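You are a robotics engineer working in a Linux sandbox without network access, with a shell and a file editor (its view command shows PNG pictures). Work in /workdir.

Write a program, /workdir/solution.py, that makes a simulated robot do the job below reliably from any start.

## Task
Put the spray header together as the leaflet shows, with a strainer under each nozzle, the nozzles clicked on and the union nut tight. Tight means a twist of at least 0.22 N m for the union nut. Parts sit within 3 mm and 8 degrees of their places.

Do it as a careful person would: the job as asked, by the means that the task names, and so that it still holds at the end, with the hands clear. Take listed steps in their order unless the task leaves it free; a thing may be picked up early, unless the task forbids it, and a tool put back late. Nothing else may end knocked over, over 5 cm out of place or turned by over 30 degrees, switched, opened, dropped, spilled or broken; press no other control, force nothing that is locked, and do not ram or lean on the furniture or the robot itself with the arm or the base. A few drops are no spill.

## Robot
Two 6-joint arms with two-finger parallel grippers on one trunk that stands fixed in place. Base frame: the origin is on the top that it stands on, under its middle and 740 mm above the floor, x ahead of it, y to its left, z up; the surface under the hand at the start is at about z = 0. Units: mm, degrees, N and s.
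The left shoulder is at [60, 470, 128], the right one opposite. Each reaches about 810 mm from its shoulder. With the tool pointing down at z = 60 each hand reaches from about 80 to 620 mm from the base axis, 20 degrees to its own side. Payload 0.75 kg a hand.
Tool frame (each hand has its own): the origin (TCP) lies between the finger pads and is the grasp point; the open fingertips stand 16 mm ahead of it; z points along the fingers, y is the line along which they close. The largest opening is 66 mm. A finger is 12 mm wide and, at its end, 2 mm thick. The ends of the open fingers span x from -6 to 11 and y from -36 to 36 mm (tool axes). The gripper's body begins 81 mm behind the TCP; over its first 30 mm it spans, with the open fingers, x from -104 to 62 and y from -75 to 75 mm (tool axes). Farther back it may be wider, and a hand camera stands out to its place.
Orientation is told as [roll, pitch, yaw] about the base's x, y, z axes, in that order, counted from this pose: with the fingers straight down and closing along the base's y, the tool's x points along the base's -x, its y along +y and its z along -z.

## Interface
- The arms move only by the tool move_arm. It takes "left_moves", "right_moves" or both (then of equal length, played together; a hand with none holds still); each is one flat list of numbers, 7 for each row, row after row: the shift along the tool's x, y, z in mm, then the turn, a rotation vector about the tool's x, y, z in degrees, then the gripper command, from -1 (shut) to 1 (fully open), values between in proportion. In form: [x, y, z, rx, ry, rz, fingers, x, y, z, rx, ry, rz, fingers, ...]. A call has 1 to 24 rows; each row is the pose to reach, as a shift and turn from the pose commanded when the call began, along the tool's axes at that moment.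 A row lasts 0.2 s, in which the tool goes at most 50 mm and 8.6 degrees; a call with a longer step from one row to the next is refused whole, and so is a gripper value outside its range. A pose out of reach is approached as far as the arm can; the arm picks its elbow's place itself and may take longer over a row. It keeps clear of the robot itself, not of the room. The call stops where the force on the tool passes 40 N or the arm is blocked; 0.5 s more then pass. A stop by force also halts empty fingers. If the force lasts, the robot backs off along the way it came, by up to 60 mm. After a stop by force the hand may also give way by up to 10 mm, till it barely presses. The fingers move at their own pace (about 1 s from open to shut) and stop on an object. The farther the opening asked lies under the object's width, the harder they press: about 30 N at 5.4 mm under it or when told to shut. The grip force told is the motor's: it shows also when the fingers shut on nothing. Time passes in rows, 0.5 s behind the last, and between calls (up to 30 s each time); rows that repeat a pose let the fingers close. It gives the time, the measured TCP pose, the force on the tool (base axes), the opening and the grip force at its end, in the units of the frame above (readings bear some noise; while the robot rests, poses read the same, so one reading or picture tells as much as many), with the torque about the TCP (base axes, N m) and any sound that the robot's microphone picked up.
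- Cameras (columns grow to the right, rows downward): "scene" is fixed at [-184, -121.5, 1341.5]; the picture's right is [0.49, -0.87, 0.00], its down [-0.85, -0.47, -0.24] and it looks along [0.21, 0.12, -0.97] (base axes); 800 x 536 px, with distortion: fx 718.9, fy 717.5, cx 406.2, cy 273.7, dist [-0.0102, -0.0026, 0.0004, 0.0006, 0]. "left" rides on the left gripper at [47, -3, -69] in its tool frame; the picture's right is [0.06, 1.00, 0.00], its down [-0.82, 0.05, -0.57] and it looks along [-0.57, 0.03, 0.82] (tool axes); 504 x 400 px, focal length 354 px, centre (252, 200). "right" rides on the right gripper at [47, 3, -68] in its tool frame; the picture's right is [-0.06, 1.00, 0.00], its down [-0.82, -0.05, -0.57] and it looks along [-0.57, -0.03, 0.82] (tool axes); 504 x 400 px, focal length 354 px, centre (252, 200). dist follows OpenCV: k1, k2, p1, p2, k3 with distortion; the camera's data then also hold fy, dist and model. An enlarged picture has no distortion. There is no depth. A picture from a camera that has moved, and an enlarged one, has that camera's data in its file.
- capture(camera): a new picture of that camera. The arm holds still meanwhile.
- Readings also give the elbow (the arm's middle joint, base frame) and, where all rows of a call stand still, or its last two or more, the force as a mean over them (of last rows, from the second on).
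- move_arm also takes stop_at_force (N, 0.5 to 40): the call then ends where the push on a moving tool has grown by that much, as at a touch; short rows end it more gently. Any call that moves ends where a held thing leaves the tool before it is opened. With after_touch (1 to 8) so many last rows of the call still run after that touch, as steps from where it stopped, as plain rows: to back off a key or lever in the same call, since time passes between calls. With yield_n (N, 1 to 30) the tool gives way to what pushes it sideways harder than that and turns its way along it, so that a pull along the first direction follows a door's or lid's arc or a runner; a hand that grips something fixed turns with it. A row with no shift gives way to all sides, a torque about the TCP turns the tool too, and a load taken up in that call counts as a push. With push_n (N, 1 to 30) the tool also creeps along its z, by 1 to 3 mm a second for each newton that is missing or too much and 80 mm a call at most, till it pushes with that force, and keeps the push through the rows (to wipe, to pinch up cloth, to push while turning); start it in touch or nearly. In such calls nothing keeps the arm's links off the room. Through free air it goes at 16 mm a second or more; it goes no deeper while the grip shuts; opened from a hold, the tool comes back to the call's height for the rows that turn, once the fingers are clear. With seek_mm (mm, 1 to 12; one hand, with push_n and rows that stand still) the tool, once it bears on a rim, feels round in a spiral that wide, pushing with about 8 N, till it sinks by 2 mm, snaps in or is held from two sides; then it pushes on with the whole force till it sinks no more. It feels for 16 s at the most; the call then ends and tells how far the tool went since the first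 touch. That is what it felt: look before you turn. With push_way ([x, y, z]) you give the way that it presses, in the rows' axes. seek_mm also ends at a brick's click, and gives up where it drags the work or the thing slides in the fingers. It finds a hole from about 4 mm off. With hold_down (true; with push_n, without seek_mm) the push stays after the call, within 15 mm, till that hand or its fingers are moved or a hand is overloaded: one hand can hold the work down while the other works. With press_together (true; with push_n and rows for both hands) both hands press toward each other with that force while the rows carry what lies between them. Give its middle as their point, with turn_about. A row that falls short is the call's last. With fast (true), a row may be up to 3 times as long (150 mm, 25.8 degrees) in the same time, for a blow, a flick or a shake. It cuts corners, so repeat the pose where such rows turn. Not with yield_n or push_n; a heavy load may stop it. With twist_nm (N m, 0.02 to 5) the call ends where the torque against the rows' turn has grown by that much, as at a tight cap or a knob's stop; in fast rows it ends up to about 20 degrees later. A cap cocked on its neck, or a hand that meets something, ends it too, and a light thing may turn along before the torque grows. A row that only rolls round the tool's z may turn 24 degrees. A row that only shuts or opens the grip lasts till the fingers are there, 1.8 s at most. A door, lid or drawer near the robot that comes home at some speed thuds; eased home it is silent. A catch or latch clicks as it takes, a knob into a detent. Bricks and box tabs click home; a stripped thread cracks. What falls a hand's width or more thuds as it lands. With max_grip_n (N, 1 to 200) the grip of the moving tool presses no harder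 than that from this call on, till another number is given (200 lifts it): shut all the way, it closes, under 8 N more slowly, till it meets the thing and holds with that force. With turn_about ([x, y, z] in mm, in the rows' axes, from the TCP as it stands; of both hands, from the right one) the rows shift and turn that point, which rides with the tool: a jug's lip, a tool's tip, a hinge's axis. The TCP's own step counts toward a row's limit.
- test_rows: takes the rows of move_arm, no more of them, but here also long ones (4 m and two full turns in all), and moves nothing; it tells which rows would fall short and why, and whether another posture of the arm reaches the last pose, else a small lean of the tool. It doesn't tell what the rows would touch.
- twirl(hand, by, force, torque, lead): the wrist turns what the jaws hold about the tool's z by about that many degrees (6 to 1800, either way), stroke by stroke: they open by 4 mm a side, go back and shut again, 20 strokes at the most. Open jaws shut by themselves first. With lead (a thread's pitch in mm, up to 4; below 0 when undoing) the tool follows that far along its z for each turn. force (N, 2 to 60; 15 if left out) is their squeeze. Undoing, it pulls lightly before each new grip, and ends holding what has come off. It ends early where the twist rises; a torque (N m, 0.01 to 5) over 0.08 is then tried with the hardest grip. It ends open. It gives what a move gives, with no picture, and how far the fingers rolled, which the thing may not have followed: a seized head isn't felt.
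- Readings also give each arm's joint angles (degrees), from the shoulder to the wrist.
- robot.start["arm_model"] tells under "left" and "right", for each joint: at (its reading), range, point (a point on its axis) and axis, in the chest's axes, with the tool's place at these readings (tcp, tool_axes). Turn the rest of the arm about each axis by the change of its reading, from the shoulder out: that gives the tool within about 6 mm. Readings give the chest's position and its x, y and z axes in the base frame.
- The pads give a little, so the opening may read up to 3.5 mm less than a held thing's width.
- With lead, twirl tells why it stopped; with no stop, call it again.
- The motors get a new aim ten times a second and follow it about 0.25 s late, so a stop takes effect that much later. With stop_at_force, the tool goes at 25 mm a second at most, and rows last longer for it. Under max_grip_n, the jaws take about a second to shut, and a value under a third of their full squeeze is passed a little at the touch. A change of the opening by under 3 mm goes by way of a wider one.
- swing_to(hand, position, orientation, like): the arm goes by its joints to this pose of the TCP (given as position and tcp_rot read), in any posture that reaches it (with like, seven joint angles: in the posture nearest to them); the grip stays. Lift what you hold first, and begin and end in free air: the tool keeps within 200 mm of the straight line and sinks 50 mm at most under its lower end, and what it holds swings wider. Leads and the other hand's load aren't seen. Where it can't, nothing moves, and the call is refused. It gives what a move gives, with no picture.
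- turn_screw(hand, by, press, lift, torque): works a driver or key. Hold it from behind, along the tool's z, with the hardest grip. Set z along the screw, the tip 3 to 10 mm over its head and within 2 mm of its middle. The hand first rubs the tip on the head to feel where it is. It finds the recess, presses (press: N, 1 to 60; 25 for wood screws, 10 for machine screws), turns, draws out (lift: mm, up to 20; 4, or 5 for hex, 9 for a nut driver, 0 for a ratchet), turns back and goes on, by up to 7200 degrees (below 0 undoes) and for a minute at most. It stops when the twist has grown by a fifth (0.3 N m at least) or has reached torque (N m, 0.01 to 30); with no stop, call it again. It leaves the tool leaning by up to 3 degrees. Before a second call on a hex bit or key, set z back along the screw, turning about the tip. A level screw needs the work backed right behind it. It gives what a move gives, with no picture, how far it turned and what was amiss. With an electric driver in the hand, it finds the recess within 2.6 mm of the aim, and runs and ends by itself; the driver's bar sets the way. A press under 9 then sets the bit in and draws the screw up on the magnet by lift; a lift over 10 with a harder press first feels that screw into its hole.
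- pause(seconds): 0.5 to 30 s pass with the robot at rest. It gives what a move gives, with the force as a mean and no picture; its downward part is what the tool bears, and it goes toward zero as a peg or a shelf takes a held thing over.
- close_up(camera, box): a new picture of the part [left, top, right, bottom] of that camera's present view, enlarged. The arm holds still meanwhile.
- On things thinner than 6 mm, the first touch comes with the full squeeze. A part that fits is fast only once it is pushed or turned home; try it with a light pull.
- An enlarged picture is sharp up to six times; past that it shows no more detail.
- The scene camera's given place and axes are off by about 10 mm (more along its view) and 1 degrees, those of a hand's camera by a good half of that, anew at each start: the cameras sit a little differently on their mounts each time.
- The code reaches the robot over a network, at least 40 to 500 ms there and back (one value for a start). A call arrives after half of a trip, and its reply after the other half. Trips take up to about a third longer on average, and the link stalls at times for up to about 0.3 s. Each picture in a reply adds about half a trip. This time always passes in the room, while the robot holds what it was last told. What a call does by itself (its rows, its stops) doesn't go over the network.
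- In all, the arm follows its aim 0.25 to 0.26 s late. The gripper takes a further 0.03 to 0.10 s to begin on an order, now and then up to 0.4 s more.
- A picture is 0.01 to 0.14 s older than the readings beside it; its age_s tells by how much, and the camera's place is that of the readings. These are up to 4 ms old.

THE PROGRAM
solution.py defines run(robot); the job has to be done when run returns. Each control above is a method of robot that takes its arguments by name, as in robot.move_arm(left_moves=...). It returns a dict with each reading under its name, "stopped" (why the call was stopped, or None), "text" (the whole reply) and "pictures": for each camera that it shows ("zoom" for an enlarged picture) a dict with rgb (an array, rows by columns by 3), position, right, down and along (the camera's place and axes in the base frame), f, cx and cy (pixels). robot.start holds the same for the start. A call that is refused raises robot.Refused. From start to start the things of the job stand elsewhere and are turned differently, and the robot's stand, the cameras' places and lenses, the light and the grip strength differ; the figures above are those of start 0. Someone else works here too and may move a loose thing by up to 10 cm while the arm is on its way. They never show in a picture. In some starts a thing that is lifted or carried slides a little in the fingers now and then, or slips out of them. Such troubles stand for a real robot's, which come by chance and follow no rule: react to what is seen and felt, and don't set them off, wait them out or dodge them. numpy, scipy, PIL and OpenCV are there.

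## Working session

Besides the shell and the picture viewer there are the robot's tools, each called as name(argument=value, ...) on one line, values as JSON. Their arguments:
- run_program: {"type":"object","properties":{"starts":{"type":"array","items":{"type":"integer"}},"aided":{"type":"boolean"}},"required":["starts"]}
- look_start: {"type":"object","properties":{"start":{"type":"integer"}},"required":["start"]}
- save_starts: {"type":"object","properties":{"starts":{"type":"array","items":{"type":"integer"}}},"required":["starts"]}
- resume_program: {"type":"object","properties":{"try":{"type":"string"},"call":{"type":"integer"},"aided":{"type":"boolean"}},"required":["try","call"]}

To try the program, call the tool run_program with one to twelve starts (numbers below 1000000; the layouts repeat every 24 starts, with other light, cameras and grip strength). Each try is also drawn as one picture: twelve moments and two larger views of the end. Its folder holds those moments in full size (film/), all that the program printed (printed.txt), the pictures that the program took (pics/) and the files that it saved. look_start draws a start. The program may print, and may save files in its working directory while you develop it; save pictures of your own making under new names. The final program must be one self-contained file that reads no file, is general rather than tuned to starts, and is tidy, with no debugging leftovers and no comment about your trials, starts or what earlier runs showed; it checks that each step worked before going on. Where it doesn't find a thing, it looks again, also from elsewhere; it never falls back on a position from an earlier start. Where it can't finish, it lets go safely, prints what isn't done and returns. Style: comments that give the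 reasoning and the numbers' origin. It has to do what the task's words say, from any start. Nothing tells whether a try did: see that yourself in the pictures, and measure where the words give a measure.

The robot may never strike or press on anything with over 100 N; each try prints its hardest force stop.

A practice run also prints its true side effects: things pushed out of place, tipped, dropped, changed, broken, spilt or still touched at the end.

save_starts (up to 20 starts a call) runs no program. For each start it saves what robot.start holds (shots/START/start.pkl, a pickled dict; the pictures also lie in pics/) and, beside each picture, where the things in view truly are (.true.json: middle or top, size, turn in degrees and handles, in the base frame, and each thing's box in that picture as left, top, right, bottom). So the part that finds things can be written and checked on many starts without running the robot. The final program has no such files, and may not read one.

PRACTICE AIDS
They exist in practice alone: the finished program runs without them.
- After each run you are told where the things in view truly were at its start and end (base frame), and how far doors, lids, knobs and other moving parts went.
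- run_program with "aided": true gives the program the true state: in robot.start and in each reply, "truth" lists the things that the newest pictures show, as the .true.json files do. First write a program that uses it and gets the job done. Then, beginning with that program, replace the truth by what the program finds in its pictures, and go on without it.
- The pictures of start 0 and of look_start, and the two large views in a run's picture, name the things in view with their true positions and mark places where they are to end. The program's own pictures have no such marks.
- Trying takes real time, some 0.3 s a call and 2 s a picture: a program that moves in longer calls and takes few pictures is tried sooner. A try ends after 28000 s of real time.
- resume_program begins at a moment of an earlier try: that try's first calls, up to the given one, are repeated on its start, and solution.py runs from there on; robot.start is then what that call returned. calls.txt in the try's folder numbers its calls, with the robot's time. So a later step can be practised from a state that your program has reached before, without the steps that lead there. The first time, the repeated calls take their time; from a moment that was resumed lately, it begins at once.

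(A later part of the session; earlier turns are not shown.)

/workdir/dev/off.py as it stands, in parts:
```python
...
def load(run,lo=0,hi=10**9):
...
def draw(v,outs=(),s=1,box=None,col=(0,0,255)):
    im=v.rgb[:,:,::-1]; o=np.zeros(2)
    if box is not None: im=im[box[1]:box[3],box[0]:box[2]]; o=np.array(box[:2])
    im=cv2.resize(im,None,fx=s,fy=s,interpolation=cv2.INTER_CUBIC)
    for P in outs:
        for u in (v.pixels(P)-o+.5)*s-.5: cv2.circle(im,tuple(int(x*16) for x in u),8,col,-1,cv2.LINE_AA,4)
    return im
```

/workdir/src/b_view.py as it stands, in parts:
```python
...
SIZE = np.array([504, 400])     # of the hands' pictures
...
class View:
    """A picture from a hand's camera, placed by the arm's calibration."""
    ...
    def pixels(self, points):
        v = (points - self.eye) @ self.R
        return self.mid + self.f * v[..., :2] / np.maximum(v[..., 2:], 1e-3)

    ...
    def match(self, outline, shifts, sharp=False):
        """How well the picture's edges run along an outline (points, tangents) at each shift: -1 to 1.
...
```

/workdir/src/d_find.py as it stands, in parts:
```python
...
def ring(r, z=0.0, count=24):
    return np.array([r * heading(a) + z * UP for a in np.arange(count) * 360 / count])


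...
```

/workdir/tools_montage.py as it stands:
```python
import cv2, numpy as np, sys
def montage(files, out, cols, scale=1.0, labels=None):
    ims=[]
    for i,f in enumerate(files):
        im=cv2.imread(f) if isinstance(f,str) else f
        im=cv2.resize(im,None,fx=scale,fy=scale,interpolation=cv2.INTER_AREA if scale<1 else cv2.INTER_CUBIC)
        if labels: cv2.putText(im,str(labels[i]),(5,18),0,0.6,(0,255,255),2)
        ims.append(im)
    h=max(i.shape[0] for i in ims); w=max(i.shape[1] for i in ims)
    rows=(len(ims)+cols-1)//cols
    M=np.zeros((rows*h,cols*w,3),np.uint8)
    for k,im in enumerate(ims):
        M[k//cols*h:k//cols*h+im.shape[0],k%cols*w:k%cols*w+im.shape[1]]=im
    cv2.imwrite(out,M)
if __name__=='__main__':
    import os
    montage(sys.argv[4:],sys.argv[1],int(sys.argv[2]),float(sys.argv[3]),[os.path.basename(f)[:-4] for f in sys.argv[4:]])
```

View /workdir/tmp/m.png

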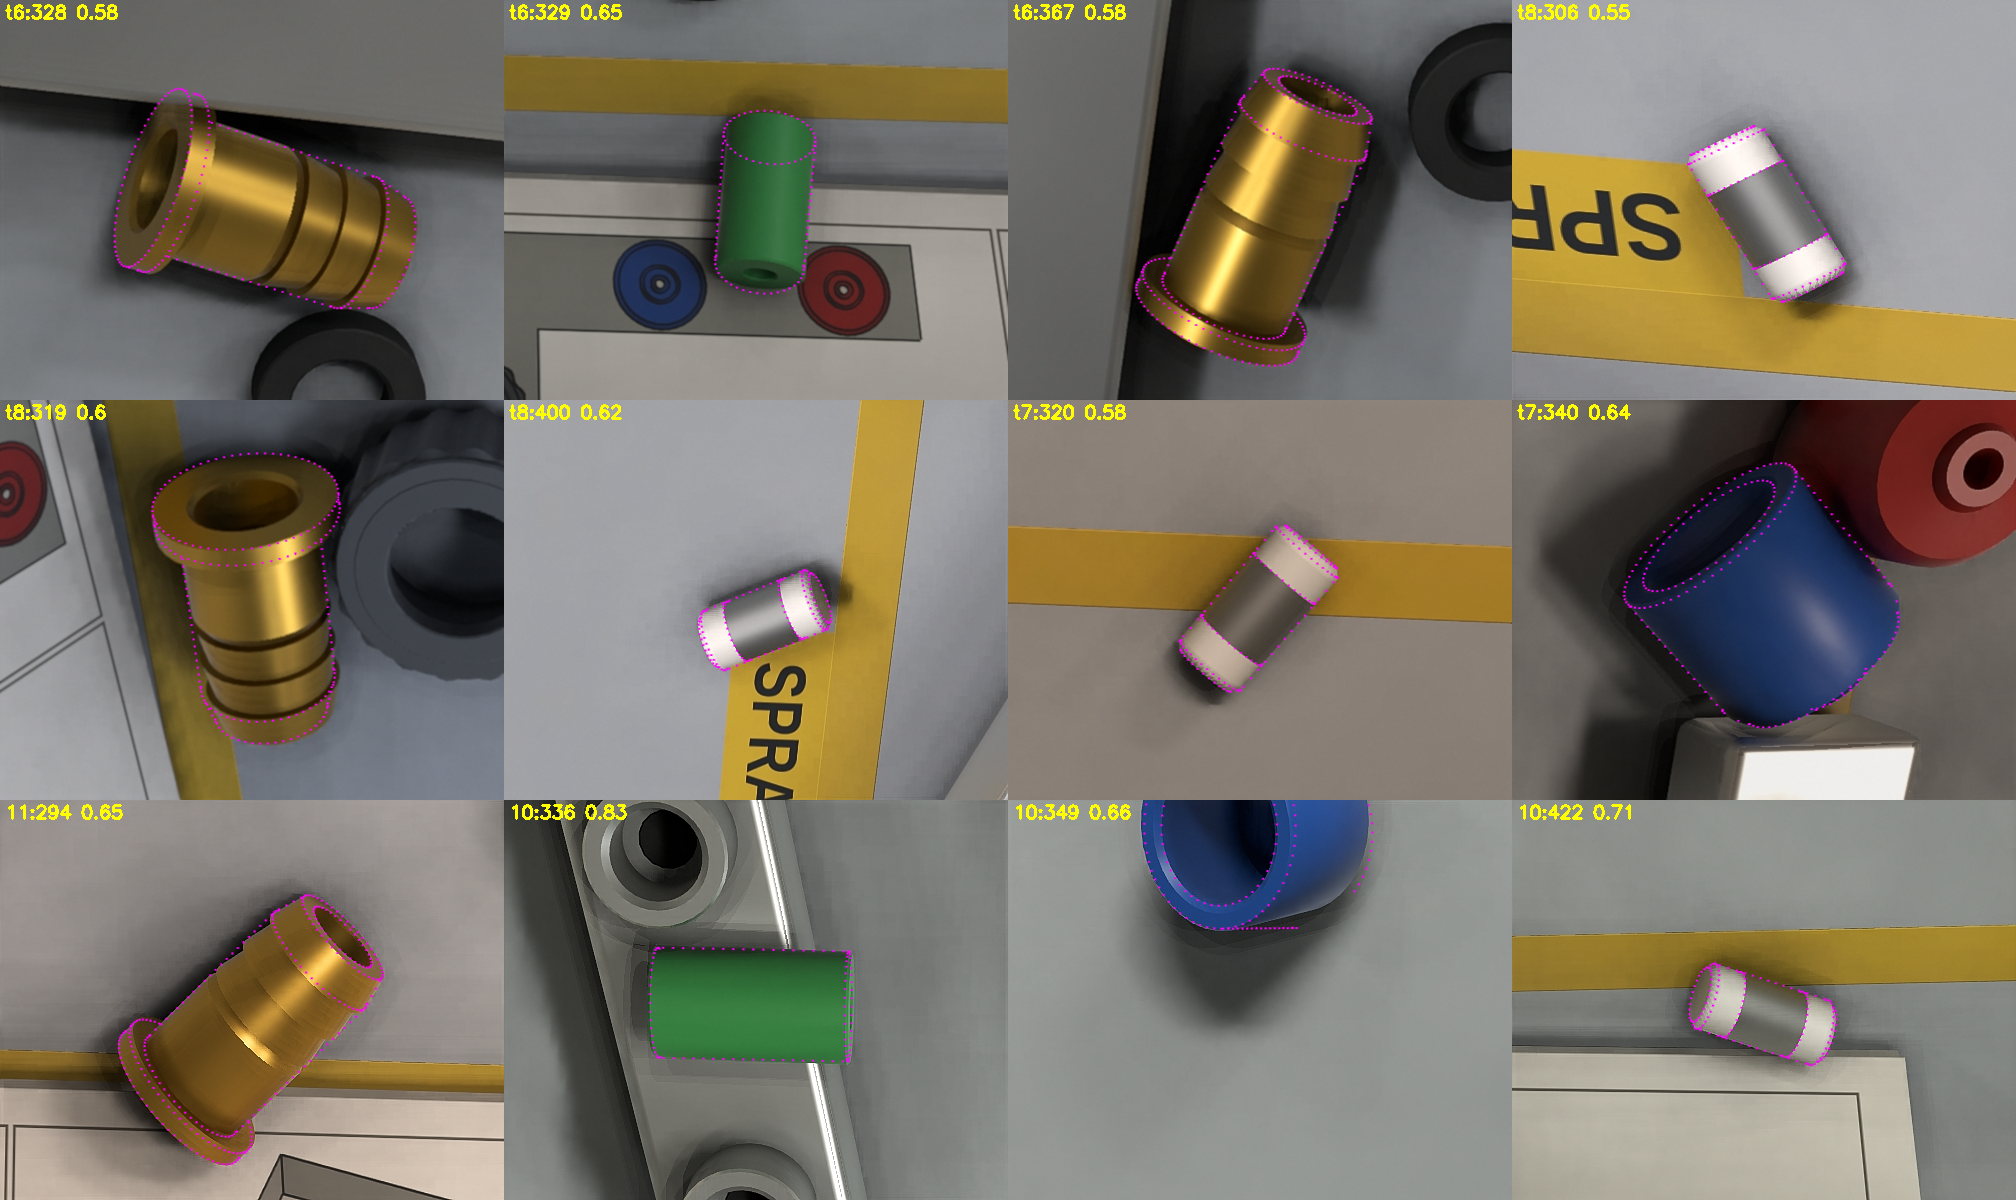

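```bash
cd /workdir; export OMP_NUM_THREADS=1 OPENBLAS_NUM_THREADS=1; rm -f tmp/m.png; cat > dev/y8.py <<'E'
exec(open('/workdir/dev/off.py').read())
import re
D=[]
for run in sys.argv[1:]:
    P=[(int(m[1]),np.array(m[2].split(),float),m[3]) for l in open(f'/workdir/runs/{run}/notes.txt') if (m:=re.match(r'\[(\d+) \d+\] put \[(.*?)\] .* (\w+)$',l))]
    if not P: continue
    arms,V,L=load(run,P[0][0],P[-1][0]); V={v.n:v for v in V}
    for n,p,ok in P:
        v=V[n]; v.arm=None; D.append((v.__dict__,p,ok,f'{run[-2:]}:{n}'))
pickle.dump(D,open('tmp/puts.pkl','wb'))
ims=[];labs=[]
for d,p,ok,lab in D:
    if ok=='True': continue
    v=View.__new__(View); v.__dict__=d; u=v.pixels(p).astype(int); x,y=np.clip(u-70,0,SIZE-140)
    ims.append(draw(v,[p+ring(28,0,40)],s=1.3,box=(x,y,x+140,y+140))); labs.append(lab)
montage(ims[:40],'tmp/m.png',10,1,labs); print(len(D),len(ims))
E
python3 dev/y8.py 041_start{7,9,10,11,8}
```

```text
== 041_start7
210 pick blue right 0 [142 -211 12 0 0 72] 0.0 [-5 -11 0] Grip 0
210 TROUBLE the blue is not at [142 -211]
307 found blue [134 -77 14] 90 128 0.5 [(red, [115 -97 17], 0)]
308 found red [225 -119 14] 90 270 0.8 [(red, [226 -118 14], 88)]
312 found blue [131 -77 14] 90 135 0.59 [(red, [115 -97 17], 0)]
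320 found strainer [115 286 6] 90 146 0.58 [(str, [120 286 6], 90)]
323 found strainer [289 341 20] 90 0 0.65 [(str, [295 341 19], 90)]
324 found strainer [115 286 6] 90 146 0.55 [(str, [120 286 6], 90)]
330 found blue [132 -76 14] 90 135 0.6 [(red, [115 -97 17], 0)]
333 found blue [131 -77 14] 90 135 0.54 [(red, [115 -97 17], 0)]
340 found blue [131 -77 14] 90 135 0.64 [(red, [115 -97 17], 0)]
351 found restr [13 53 8] 90 11 0.73 [(restr, [16 56 8], 90)]
381 found strainer [115 285 6] 90 146 0.6 [(str, [120 286 6], 90)]
389 found strainer [115 285 6] 90 146 0.69 [(str, [120 286 6], 90)]
389 WANTED []
404 ROUTE strainer [115 285 6] 90 (left, Grip, 90, ([114 285 3 0 0 -34])) 2.88
407 pick strainer left 90 [114 285 3 0 0 -34] 0.68 [-0 -0 0] Grip 0
419   felt -2.16 [(str, [120 286 6], 90, [-2 14], 54.0)]
420   grip 10.6 [-2 -2 -2 -0 0]
424 put [60 100 0] [59 101 1 0 0 -45] True
433   stands 1.28 0.71 [59 99 6] 90 135 [(str, [62 101 6], 90, [-2 14], 44.0)]
436 ROUTE strainer [59 99 6] 90 (left, Grip, 40, ([60 98 4 0 -50 -45])) 2.48
438 pick strainer left 40 [60 98 4 0 -50 -45] 0.79 [0 -1 0] Grip 0
449   felt 2.75 [(str, [62 101 6], 90, [-2 14], 44.0)]
450   grip 10.6 [2 -0 2 -3 -3]
454 put [280 -140 0] [280 -139 9 0 40 80] False
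462 put [360 0 0] [360 1 9 0 40 108] False
470 put [60 120 0] [60 121 9 0 40 75] True
480   stands 1.7 0.81 [62 119 12] 0 0 [(str, [63 121 12], 0, [0 24], 153.0)]
480 ROUTE restr [13 53 8] 90 None 0.19
480 ROUTE blue [131 -77 14] 90 None 0.16
481 ROUTE strainer [289 341 20] 90 (left, EndGrip, 90, ([289 341 17 0 -20 -90])) 0.31
484 pick strainer left 90 [289 341 17 0 -20 -90] 0.51 [1 4 0] EndGrip 0
495   felt -2.47 [(str, [281 329 16], 0, [4 28], 49.0)]
496   grip 22.8 [0 -0 -2 0 -0]
499 put [160 -160 0] [160 -160 1 0 -20 -90] False
503 put [320 160 0] [320 160 1 0 -20 0] True
513   stands 1.58 0.59 [322 160 6] 90 90 [(str, [325 158 6], 90, [-1 13], 179.0)]
517 ROUTE strainer [322 160 6] 90 (left, Grip, -55, ([322 159 4 0 35 90])) 3.85
520 pick strainer left -55 [322 159 4 0 35 90] 0.61 [2 2 0] Grip 0
530   felt 0.03 [(str, [325 158 6], 90, [-1 13], 179.0)]
531   grip 10.6 [-3 -3 0 -1 2]
535 put [340 140 0] [340 138 9 0 -55 -80] True
547   stands -0.29 0.78 [341 139 12] 0 0 [(str, [343 135 12], 0, [0 24], 19.0)]
547 ROUTE restr [13 53 8] 90 None 0.28
547 ROUTE blue [131 -77 14] 90 None 0.24
553 ROUTE red [225 -119 14] 90 (right, Grip, 40, ([225 -118 12 0 -50 90])) 2.27
556 pick red right 40 [225 -118 12 0 -50 90] 0.85 [2 3 0] Grip 0
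568   felt -2.42 [(red, [226 -118 14], 88, [-5 32], -1.0)]
569   grip 25.2 [1 -1 -2 -0 -0]
573 put [240 -120 0] [238 -116 17 0 40 -57] True
586   stands -0.61 0.89 [241 -118 16] 0 0 [(red, [240 -119 17], 0, [0 33], -170.0)]
586 ROUTE restr [13 53 8] 90 None 0.33
586 ROUTE blue [131 -77 14] 90 None 0.25
587 UNDONE [] [blue, restr] 0

== 041_start9
360 found strainer [177 222 12] 0 0 0.78 [(str, [180 221 12], 180)]
394 found strainer [180 289 12] 0 0 0.71 [(str, [179 292 25], 180)]
449 found restr [232 145 32] 90 52 0.88 [(restr, [236 146 32], 89)]
453 found blue [49 -40 41] 151 71 0.41 [(blue, [49 -30 14], 90)]
456 found blue [186 -345 14] 90 98 0.78 []
486 found blue [45 -30 14] 90 296 0.72 [(blue, [49 -30 14], 90)]
486 WANTED []
486 ROUTE blue [45 -30 14] 90 None 0.27
501 ROUTE blue [186 -345 14] 90 (right, Grip, -55, ([186 -346 12 0 35 98])) 3.65
503 pick blue right -55 [186 -346 12 0 35 98] 0.74 [-0 2 0] Grip 0
515   felt -3.85 [(blue, [260 -309 17], 0, [0 33], 90.0)]
516   grip 26.1 [-1 0 -4 -0 0]
519 put [120 -60 0] [119 -53 17 0 -55 97] False
522 put [140 -100 0] [141 -94 17 0 -55 78] False
525 put [180 -120 0] [185 -116 17 0 -55 41] True
538   stands -0.91 0.82 [182 -116 16] 0 0 [(red, [235 -162 17], 0, [0 33], 72.0)]
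538 ROUTE blue [45 -30 14] 90 None 0.26
540 ROUTE restr [232 145 32] 90 (left, EndGrip, 90, ([232 145 28 0 0 -38])) 0.56
543 pick restr left 90 [232 145 28 0 0 -38] 0.73 [0 -0 0] EndGrip 0
551   felt -3.53 [(restr, [236 146 32], 89, [21 43], -37.0)]
552   grip 27.2 [-1 2 -4 0 0]
556 put [300 140 0] [298 140 -0 0 0 0] True
566   stands -0.11 0.76 [300 139 8] 90 90 [(restr, [304 140 8], 90, [-3 19], 0.0)]
572 ROUTE restr [300 139 8] 90 (left, Grip, -55, ([300 139 6 0 35 90])) 2.23
575 pick restr left -55 [300 139 6 0 35 90] 0.76 [2 3 0] Grip 0
587   felt -2.7 [(restr, [304 140 8], 90, [-3 19], 0.0)]
588   grip 14.9 [-2 -2 -3 -1 2]
593 put [80 80 0] [84 77 12 0 -55 -42] False
596 put [300 140 0] [299 135 12 0 -55 -99] True
608   stands -1.96 0.95 [301 136 14] 0 0 [(restr, [304 136 14], 180, [0 28], 116.0)]
608 ROUTE blue [45 -30 14] 90 None 0.27
610 UNDONE [] [blue] 0

== 041_start10
336 found restr [249 -0 22] 90 -4 0.83 [(restr, [245 1 32], 91)]
337 found strainer [263 -20 6] 90 162 0.32 [(restr, [245 1 32], 91)]
341 found strainer [272 179 20] 90 101 0.6 [(str, [267 182 19], 91)]
345 found strainer [271 178 20] 90 101 0.73 [(str, [267 182 19], 91)]
349 found blue [15 -148 17] 151 87 0.66 []
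355 found blue [321 -388 17] 151 131 0.68 []
391 found strainer [251 29 30] 90 158 0.24 [(restr, [245 1 32], 91)]
422 found strainer [394 13 6] 90 67 0.71 [(str, [392 18 6], 90)]
422 WANTED []
422 ROUTE strainer [394 13 6] 90 None 0.14
428 ROUTE blue [321 -388 17] 151 (right, Grip, 125, ([321 -389 13 0 -26 -49])) 0.87
430 pick blue right 125 [321 -389 13 0 -26 -49] 0.86 [1 -0 0] Grip -4
440   felt -3.49 [(blue, [227 -375 17], 0, [0 33], 95.0)]
441   grip 27.0 [-1 -1 -4 -0 0]
447 put [120 -200 0] [120 -193 9 0 35 -90] False
468 put [80 -200 0] [75 -205 9 0 35 45] False
489 put [100 100 0] [95 105 9 0 35 -45] False
496 put [140 140 0] [135 145 9 0 35 -45] False
503 put [80 140 0] [75 145 9 0 35 -45] False
505 TROUBLE there is no room to put the blue down
510 put [100 -80 0] [95 -75 9 0 35 -45] False
515 put [80 -120 0] [75 -115 9 0 35 -45] False
520 put [100 -160 0] [95 -155 9 0 35 -45] False
531 put [320 80 0] [320 87 9 0 35 -90] False
535 TROUBLE there is no room to put the blue down
547 TROUBLE there is no room to put the blue down
559 Traceback (most recent call last):
  File "solution.py", line 1782, in run
    standup(b)
    ~~~~~~~^^^
  File "solution.py", line 1776, in standup
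    b.free_hands(); note(UNDONE,[k.name for k in b.wanted()],[p.kind.name for p in b.parts if p.tilt],troubles)
    ~~~~~~~~~~~~^^
  File "solution.py", line 1649, in free_hands
    self.put(arm)
    ~~~~~~~~^^^^^
  File "solution.py", line 1435, in put
    raise Trouble(f"there is no room to put the {grip.kind.name} down")
<run_path>.Trouble: there is no room to put the blue down


== 041_start11
208 found red [198 108 16] 0 0 0.86 [(str, [188 125 6], 90)]
294 found tail [356 131 13] 96 142 0.65 [(tail, [358 130 13], 96)]
295 found blue [280 99 14] 90 289 0.78 []
311 found restr [193 252 8] 90 -4 0.83 [(restr, [197 253 8], 90)]
321 found strainer [366 295 6] 90 124 0.68 [(str, [371 293 6], 90)]
400 WANTED [strainer]
404 ROUTE strainer [366 295 6] 90 (left, Grip, -55, ([367 295 4 0 35 124])) 1.73
408 pick strainer left -55 [367 295 4 0 35 124] 0.64 [-1 4 0] Grip 0
417   felt 0.14 [(str, [371 293 6], 90, [-2 14], 32.0)]
418   grip 10.9 [4 4 0 -2 1]
424 put [80 180 0] [82 179 12 0 -55 -41] True
435   stands -4.7 0.81 [76 176 12] 0 0 []
440 ROUTE restr [193 252 8] 90 (left, Grip, -55, ([193 252 6 0 35 -4])) 2.75
443 pick restr left -55 [193 252 6 0 35 -4] 0.84 [-2 0 0] Grip 0
453   felt -1.81 []
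454   grip 14.7 [-0 0 -2 0 0]
457 put [80 60 0] [82 56 13 0 -55 -57] False
460 put [80 100 0] [84 98 13 0 -55 -27] False
463 put [100 140 0] [103 137 13 0 -55 -53] False
466 put [220 260 0] [216 259 13 0 -55 -173] True
477   stands 0.26 0.47 [220 260 14] 0 0 []
477 TROUBLE the restr did not stay where it was put
482 found washer [311 190 4] 0 0 0.8 []
485 found restr [220 259 14] 0 0 0.93 []
486 found strainer [186 307 16] 0 0 0.63 []
487 found strainer [229 315 16] 0 0 0.74 []
508 found strainer [77 175 12] 0 0 0.66 []
511 found strainer [222 357 16] 0 0 0.63 []
512 found strainer [178 350 16] 0 0 0.69 []
513 found strainer [308 373 16] 0 0 0.73 []
514 found strainer [265 365 16] 0 0 0.71 []
572 found tail [356 131 13] 96 142 0.65 []
573 found blue [281 99 14] 90 289 0.77 []
680 WANTED [strainer]
682 ROUTE blue [281 99 14] 90 (left, EndGrip, 90, ([281 99 7 0 -20 -161])) 0.61
686 pick blue left 90 [281 99 7 0 -20 -161] 0.77 [-0 1 0] EndGrip 0
697   felt -2.53 []
698   grip 31.5 [-0 1 -3 -0 -0]
703 put [100 220 0] [100 220 4 0 -20 45] False
707 put [60 220 0] [60 220 4 0 -20 -90] True
718   stands 0.0 0.74 [56 222 14] 90 0 []
724 ROUTE blue [56 222 14] 90 (left, Grip, -55, ([56 222 12 0 35 0])) 1.64
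727 pick blue left -55 [56 222 12 0 35 0] 0.69 [-1 0 0] Grip 0
740   felt -3.49 []
741   grip 26.1 [-0 -1 -4 -0 -0]
745 put [60 140 0] [58 134 16 0 -55 -105] True
763   stands -4.08 0.86 [62 131 16] 0 0 []
770 ROUTE tail [356 131 13] 96 (left, Grip, 70, ([356 132 10 0 -26 -38])) 4.63
773 pick tail left 70 [356 132 10 0 -26 -38] 0.78 [-0 -1 0] Grip 0
777   felt -3.94 []
778   grip 21.9 [-1 0 -4 0 1]
781 put [320 80 0] [320 82 5 0 -26 -90] True
787   stands -0.58 0.82 [320 78 13] 96 90 []
797 ROUTE tail [320 78 13] 96 (left, Grip, 90, ([320 80 10 0 -6 -90])) 2.69
799 pick tail left 90 [320 80 10 0 -6 -90] 0.73 [-1 -0 0] Grip 0
810   felt -2.48 []
811   grip 21.8 [-0 -1 -3 0 -0]
816 put [320 100 0] [320 101 7 0 -6 -90] True
827   stands 0.3 0.74 [321 98 13] 96 90 []
834 ROUTE tail [321 98 13] 96 (left, Grip, 40, ([321 98 11 0 -56 -90])) 1.98
836 pick tail left 40 [321 98 11 0 -56 -90] 0.81 [1 1 0] Grip 0
850   felt -4.18 []
851   grip 21.8 [0 -1 -3 0 -0]
865 put [300 80 0] [299 75 21 0 40 77] True
880   stands -4.96 0.89 [298 76 22] 0 0 []
881 UNDONE [strainer] [] 1

== 041_start8
302 found tail [97 126 37] 96 289 0.2 [(str, [95 130 6], 90)]
306 found strainer [99 129 6] 90 27 0.55 [(str, [95 130 6], 90)]
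309 found restr [309 105 8] 90 79 0.74 [(restr, [303 108 8], 90)]
319 found tail [371 -25 13] 96 86 0.6 [(tail, [366 -20 13], 96)]
330 found tail [105 120 27] 96 293 0.22 [(str, [95 130 6], 90)]
335 found strainer [99 128 6] 90 27 0.57 [(str, [95 130 6], 90)]
344 found tail [362 -31 27] 96 87 0.43 [(tail, [366 -20 13], 96)]
364 found tail [104 114 13] 96 277 0.21 [(str, [95 130 6], 90)]
367 found strainer [99 128 6] 90 30 0.6 [(str, [95 130 6], 90)]
400 found strainer [99 128 6] 90 30 0.62 [(str, [95 130 6], 90)]
403 WANTED [tail]
406 ROUTE strainer [99 128 6] 90 (left, Grip, 90, ([100 128 3 0 0 -150])) 0.83
409 pick strainer left 90 [100 128 3 0 0 -150] 0.61 [-0 1 0] Grip 0
415   felt -2.24 [(str, [95 130 6], 90, [-2 14], -61.0)]
416   grip 10.3 [1 1 -3 -1 0]
423 put [140 240 0] [138 240 0 0 0 0] False
427 put [120 200 0] [122 202 0 0 0 -135] False
430 put [100 160 0] [100 162 0 0 0 -90] False
433 put [80 220 0] [82 222 0 0 0 -135] True
444   stands 0.36 0.61 [79 220 6] 90 45 [(str, [75 221 6], 90, [-1 13], -45.0)]
449 ROUTE strainer [79 220 6] 90 (left, Grip, -55, ([79 219 4 0 35 45])) 1.82
452 pick strainer left -55 [79 219 4 0 35 45] 0.54 [2 -1 0] Grip 0
463   felt 1.15 [(str, [75 221 6], 90, [-1 13], -45.0)]
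464 TROUBLE the left hand was stopped: stopped in row 1 (left hand): the force on the tool passed its limit at 40 N (the readings are from after the s
575 found strainer [80 221 6] 90 45 0.52 [(str, [76 221 6], 90)]
578 found restr [309 106 8] 90 82 0.79 [(restr, [303 108 8], 90)]
587 found tail [371 -25 13] 96 90 0.58 [(tail, [366 -20 13], 96)]
601 found strainer [80 220 6] 90 45 0.58 [(str, [76 221 6], 90)]
610 found tail [370 -24 13] 96 90 0.45 [(tail, [366 -20 13], 96)]
625 found strainer [78 223 6] 90 45 0.7 [(str, [76 221 6], 90)]
663 WANTED [tail]
669 ROUTE strainer [78 223 6] 90 (left, Grip, 90, ([79 224 3 0 0 -135])) 0.79
672 pick strainer left 90 [79 224 3 0 0 -135] 0.62 [1 -4 0] Grip 0
682   felt -2.28 [(str, [76 221 6], 90, [-1 13], -45.0)]
683   grip 10.9 [-0 -0 -3 0 -0]
686 put [80 220 0] [81 221 0 0 0 -135] True
698   stands 0.28 0.6 [80 220 6] 90 45 [(str, [76 222 6], 90, [-1 13], -45.0)]
703 ROUTE strainer [80 220 6] 90 (left, Grip, 90, ([81 221 3 0 0 -135])) 0.75
705 pick strainer left 90 [81 221 3 0 0 -135] 0.63 [-0 -0 0] Grip 0
718   felt -2.48 [(str, [76 222 6], 90, [-1 13], -45.0)]
719   grip 10.6 [-2 1 -3 -0 0]
722 put [80 220 0] [80 220 0 0 0 -135] True
733   stands 0.0 0.6 [80 219 6] 90 45 [(str, [77 221 6], 90, [-1 13], -44.0)]
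738 ROUTE strainer [80 219 6] 90 (left, Grip, 90, ([81 220 3 0 0 -135])) 0.85
740 pick strainer left 90 [81 220 3 0 0 -135] 0.59 [0 0 0] Grip 0
752   felt -2.52 [(str, [77 221 6], 90, [-1 13], -44.0)]
753   grip 10.8 [0 1 -3 -0 0]
756 put [80 220 0] [81 221 0 0 0 -135] True
767   stands 0.0 0.62 [80 220 6] 90 45 [(str, [76 221 6], 90, [-1 13], -45.0)]
772 ROUTE strainer [80 220 6] 90 (left, Grip, 90, ([81 220 3 0 0 -135])) 0.72
774 pick strainer left 90 [81 220 3 0 0 -135] 0.62 [-0 -0 0] Grip 0
783   felt 8.54 [(str, [76 221 6], 90, [-1 13], -45.0)]
783 TROUBLE something is in the way beside the strainer
892 found strainer [80 221 6] 90 45 0.53 [(str, [76 221 6], 90)]
895 found restr [309 106 8] 90 82 0.77 [(restr, [303 108 8], 90)]
905 found tail [371 -25 13] 96 86 0.59 [(tail, [366 -20 13], 96)]
906 found tail [371 -25 13] 96 90 0.6 [(tail, [366 -20 13], 96)]
921 found strainer [81 220 6] 90 45 0.6 [(str, [76 221 6], 90)]
932 found tail [364 -28 13] 96 282 0.42 [(tail, [366 -20 13], 96)]
945 found strainer [79 224 6] 90 45 0.7 [(str, [76 221 6], 90)]
984 WANTED [tail]
992 ROUTE strainer [79 224 6] 90 (left, EndGrip, 90, ([79 224 3 0 0 -45])) 2.03
995 pick strainer left 90 [79 224 3 0 0 -45] 0.59 [2 -5 0] EndGrip 0
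1006   felt -2.56 [(str, [76 221 6], 90, [-1 13], -45.0)]
1007   grip 22.8 [0 -0 -3 -0 0]
1010 put [80 220 0] [80 220 0 0 0 -45] True
1020   stands -0.02 0.6 [80 220 6] 90 45 [(str, [76 222 6], 90, [-1 13], -45.0)]
1025 ROUTE strainer [80 220 6] 90 (left, EndGrip, 90, ([80 220 3 0 0 -45])) 0.82
1027 pick strainer left 90 [80 220 3 0 0 -45] 0.6 [-0 -0 0] EndGrip 0
1040   felt -2.22 [(str, [76 222 6], 90, [-1 13], -45.0)]
1041   grip 22.9 [0 -1 -3 -0 -0]
1044 put [80 220 0] [80 220 0 0 0 -45] True
1056   stands 0.17 0.58 [81 221 6] 90 45 [(str, [77 222 6], 90, [-1 13], -45.0)]
1061 ROUTE strainer [81 221 6] 90 (left, EndGrip, 90, ([81 221 3 0 0 -45])) 0.74
1063 pick strainer left 90 [81 221 3 0 0 -45] 0.61 [0 -0 0] EndGrip 0
1076   felt -2.66 [(str, [77 222 6], 90, [-1 13], -45.0)]
1077   grip 22.9 [-0 -0 -3 -0 0]
1080 put [80 220 0] [80 220 0 0 0 -45] True
1091   stands 0.3 0.61 [81 221 6] 90 45 [(str, [77 223 6], 90, [-1 13], -45.0)]
1096 ROUTE strainer [81 221 6] 90 (left, EndGrip, 90, ([81 221 3 0 0 -45])) 0.8
1098 pick strainer left 90 [81 221 3 0 0 -45] 0.63 [0 0 0] EndGrip 0
1111   felt -2.51 [(str, [77 223 6], 90, [-1 13], -45.0)]
1112   grip 22.9 [-1 -0 -3 -0 -0]
1115 put [80 220 0] [80 220 1 0 0 -45] True
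1126   stands 0.01 0.58 [81 221 6] 90 45 [(str, [76 223 6], 90, [-1 13], -45.0)]
1131 ROUTE strainer [81 221 6] 90 (left, EndGrip, 90, ([81 221 3 0 0 -45])) 0.71
1133 pick strainer left 90 [81 221 3 0 0 -45] 0.59 [0 0 0] EndGrip 0
1146   felt -2.63 [(str, [76 223 6], 90, [-1 13], -45.0)]
1147   grip 23.1 [-0 -0 -3 -0 -0]
1150 put [80 220 0] [80 220 0 0 0 -45] True
1160   stands 0.16 0.59 [80 221 6] 90 45 [(str, [76 223 6], 90, [-1 13], -45.0)]
1165 ROUTE strainer [80 221 6] 90 (left, EndGrip, 90, ([80 221 3 0 0 -45])) 0.73
1167 pick strainer left 90 [80 221 3 0 0 -45] 0.59 [0 -0 0] EndGrip 0
1179   felt -2.57 [(str, [76 223 6], 90, [-1 13], -45.0)]
1180   grip 22.8 [0 2 -3 -0 0]
1183 put [80 220 0] [79 221 0 0 0 -45] True
1192   stands 0.15 0.6 [80 221 6] 90 45 [(str, [75 223 6], 90, [-1 13], -45.0)]
1197 ROUTE strainer [80 221 6] 90 (left, EndGrip, 90, ([80 221 3 0 0 -45])) 0.72
1199 pick strainer left 90 [80 221 3 0 0 -45] 0.59 [0 -0 0] EndGrip 0
1211   felt -2.52 [(str, [75 223 6], 90, [-1 13], -45.0)]
1212   grip 22.9 [-2 -1 -3 -0 -0]
1215 put [80 220 0] [80 220 0 0 0 -45] True
1226   stands 0.12 0.6 [80 221 6] 90 45 [(str, [76 223 6], 90, [-1 13], -45.0)]
1231 ROUTE strainer [80 221 6] 90 (left, EndGrip, 90, ([80 221 3 0 0 -45])) 0.81
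1233 pick strainer left 90 [80 221 3 0 0 -45] 0.61 [0 -0 0] EndGrip 0
1245   felt -2.4 [(str, [76 223 6], 90, [-1 13], -45.0)]
1246   grip 22.8 [-1 -1 -3 -0 -0]
1249 put [80 220 0] [80 220 0 0 0 -45] True
1261   stands 0.07 0.6 [81 220 6] 90 45 [(str, [76 222 6], 90, [-1 13], -45.0)]
1266 ROUTE strainer [81 220 6] 90 (left, EndGrip, 90, ([81 220 3 0 0 -45])) 0.82
1268 pick strainer left 90 [81 220 3 0 0 -45] 0.61 [0 0 0] EndGrip 0
1279   felt -2.36 [(str, [76 222 6], 90, [-1 13], -45.0)]
1280   grip 22.9 [-0 -0 -3 -0 0]
1283 put [80 220 0] [80 220 0 0 0 -45] True
1295   stands 0.11 0.61 [80 220 6] 90 45 [(str, [76 222 6], 90, [-1 13], -45.0)]
1300 ROUTE strainer [80 220 6] 90 (left, EndGrip, 90, ([80 220 3 0 0 -45])) 0.76
1302 pick strainer left 90 [80 220 3 0 0 -45] 0.6 [0 0 0] EndGrip 0
1314   felt -2.22 [(str, [76 222 6], 90, [-1 13], -45.0)]
1315   grip 22.6 [-1 -1 -2 -0 -0]
1318 put [80 220 0] [80 220 1 0 0 -45] True
1329   stands 0.02 0.61 [79 220 6] 90 45 [(str, [75 221 6], 90, [-1 13], -45.0)]
1334 ROUTE strainer [79 220 6] 90 (left, EndGrip, 90, ([79 220 3 0 0 -45])) 0.86
1336 pick strainer left 90 [79 220 3 0 0 -45] 0.61 [0 0 0] EndGrip 0
1349   felt -2.16 [(str, [75 221 6], 90, [-1 13], -45.0)]
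1350   grip 22.9 [0 -1 -3 -0 -0]
1353 put [80 220 0] [80 220 0 0 0 -45] True
1362   stands 0.04 0.6 [82 222 6] 90 45 [(str, [77 224 6], 90, [-1 13], -45.0)]
1368 ROUTE strainer [82 222 6] 90 (left, EndGrip, 90, ([82 222 3 0 0 -45])) 0.82
1370 pick strainer left 90 [82 222 3 0 0 -45] 0.59 [0 -0 0] EndGrip 0
1383   felt -2.41 [(str, [77 224 6], 90, [-1 13], -45.0)]
1384   grip 23.0 [-1 0 -2 -0 -0]
1387 put [80 220 0] [79 221 1 0 0 -45] True
1398   stands -0.09 0.58 [80 220 6] 90 45 [(str, [75 222 6], 90, [-1 13], -45.0)]
1403 ROUTE strainer [80 220 6] 90 (left, EndGrip, 90, ([80 220 3 0 0 -45])) 0.72
1405 pick strainer left 90 [80 220 3 0 0 -45] 0.61 [-0 -0 0] EndGrip 0
1417   felt -2.63 [(str, [75 222 6], 90, [-1 13], -45.0)]
1418   grip 23.0 [-1 1 -3 -0 0]
1421 put [80 220 0] [79 221 0 0 0 -45] True
1431   stands 0.04 0.57 [81 220 6] 90 45 [(str, [76 222 6], 90, [-1 13], -45.0)]
1436 ROUTE strainer [81 220 6] 90 (left, EndGrip, 90, ([81 220 3 0 0 -45])) 0.72
1438 pick strainer left 90 [81 220 3 0 0 -45] 0.63 [0 -0 0] EndGrip 0
1450   felt -2.33 [(str, [76 222 6], 90, [-1 13], -45.0)]
1451   grip 22.9 [-1 -0 -2 -0 0]
1454 put [80 220 0] [80 220 1 0 0 -45] True
1466   stands -0.4 0.57 [80 221 6] 90 45 [(str, [76 222 6], 90, [-1 13], -45.0)]
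1471 ROUTE strainer [80 221 6] 90 (left, EndGrip, 90, ([80 221 3 0 0 -45])) 0.65
1473 pick strainer left 90 [80 221 3 0 0 -45] 0.58 [0 -0 0] EndGrip 0
1486   felt -2.48 [(str, [76 222 6], 90, [-1 13], -45.0)]
1487   grip 22.8 [-0 -0 -3 -0 0]
1490 put [80 220 0] [80 220 0 0 0 -45] True
1500 TROUBLE the left hand was stopped: stopped in row 1 (left hand): the force on the tool passed its limit at 48 N (the readings are from after the 
1501 UNDONE [tail, strainer] [restr] 3

56 22
```

View /workdir/tmp/m.png

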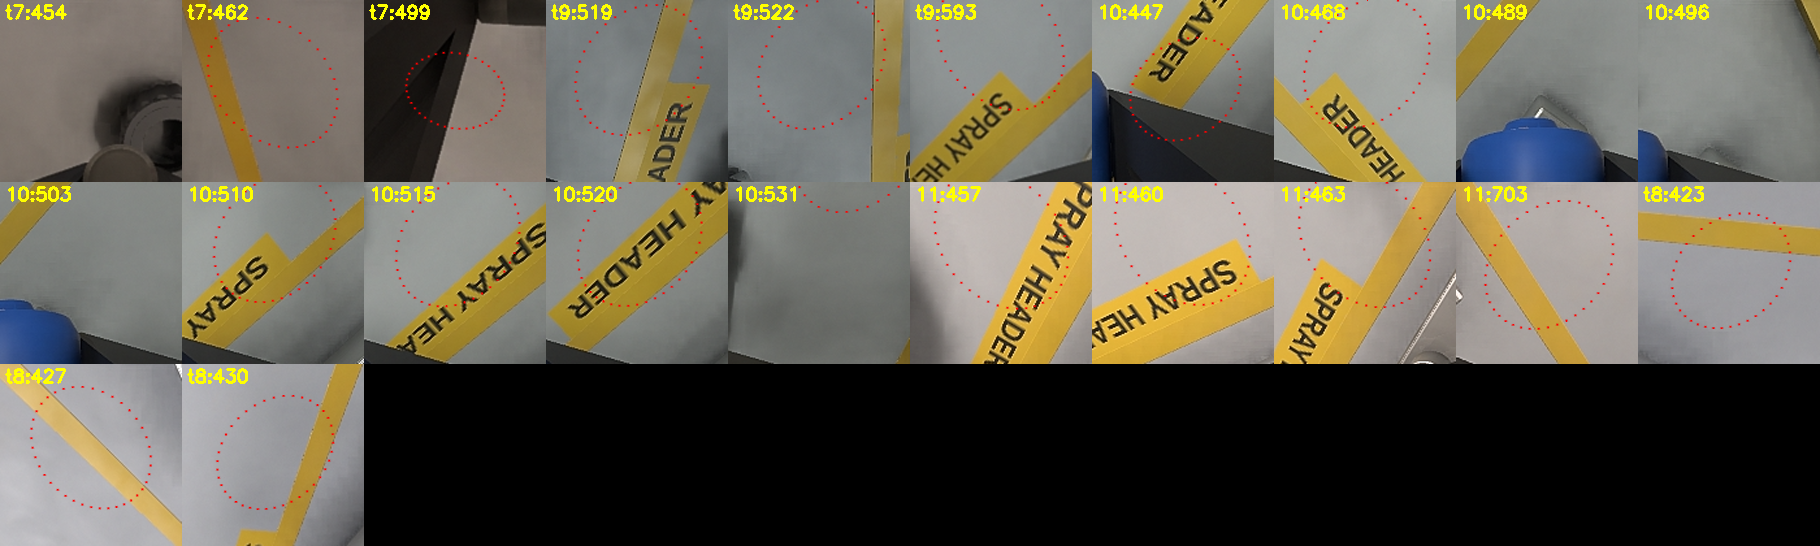

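```bash
cd /workdir; ls; wc -l src/*.py; ls dev; ls runs | tail -15
```

```text
dev
ed.py
lg.py
mk.py
pics
runs
shots
solution.py
src
src_028
src_032
src_037
src_038
src_old
start0
tmp
tools_montage.py
  335 src/a_base.py
  324 src/b_view.py
  141 src/c_cal.py
  243 src/d_find.py
  187 src/e_world.py
  131 src/f_plan.py
  330 src/g_job.py
 1691 total
a1.py
a2.py
a3.py
a4.py
c1.py
col.py
d1.py
d2.py
d3.py
dbg.py
e1.py
e2.py
e3.py
f1.py
f2.py
f3.py
fin.py
fing.py
fing2.py
fit1.py
fit2.py
fit3.py
fit4.py
fit5.py
geo.py
h1.py
h2.py
h3.py
h4.py
j1.py
j2.py
j3.py
j4.py
j5.py
kin.py
l1.py
lib0.py
n1.py
n2.py
n3.py
nt.py
nz.py
nz2.py
off.py
p1.py
p2.py
p3.py
p4.py
p5.py
p6.py
p7.py
pic.py
pics.py
q1.py
q2.py
s1.py
s2.py
s3.py
s4.py
sim.py
st.py
sw.py
t1.py
t2.py
t3.py
v1.py
wv.py
x1.py
x2.py
x3.py
x4.py
x5.py
x_body.py
x_body2.py
x_body3.py
y1.py
y2.py
y3.py
y4.py
y5.py
y6.py
y7.py
y8.py
z1.py
z2.py
z3.py
039_start3
039_start4
039_start5
040_start0
040_start1
040_start2
040_start3
040_start4
040_start5
041_start10
041_start11
041_start6
041_start7
041_start8
041_start9
```

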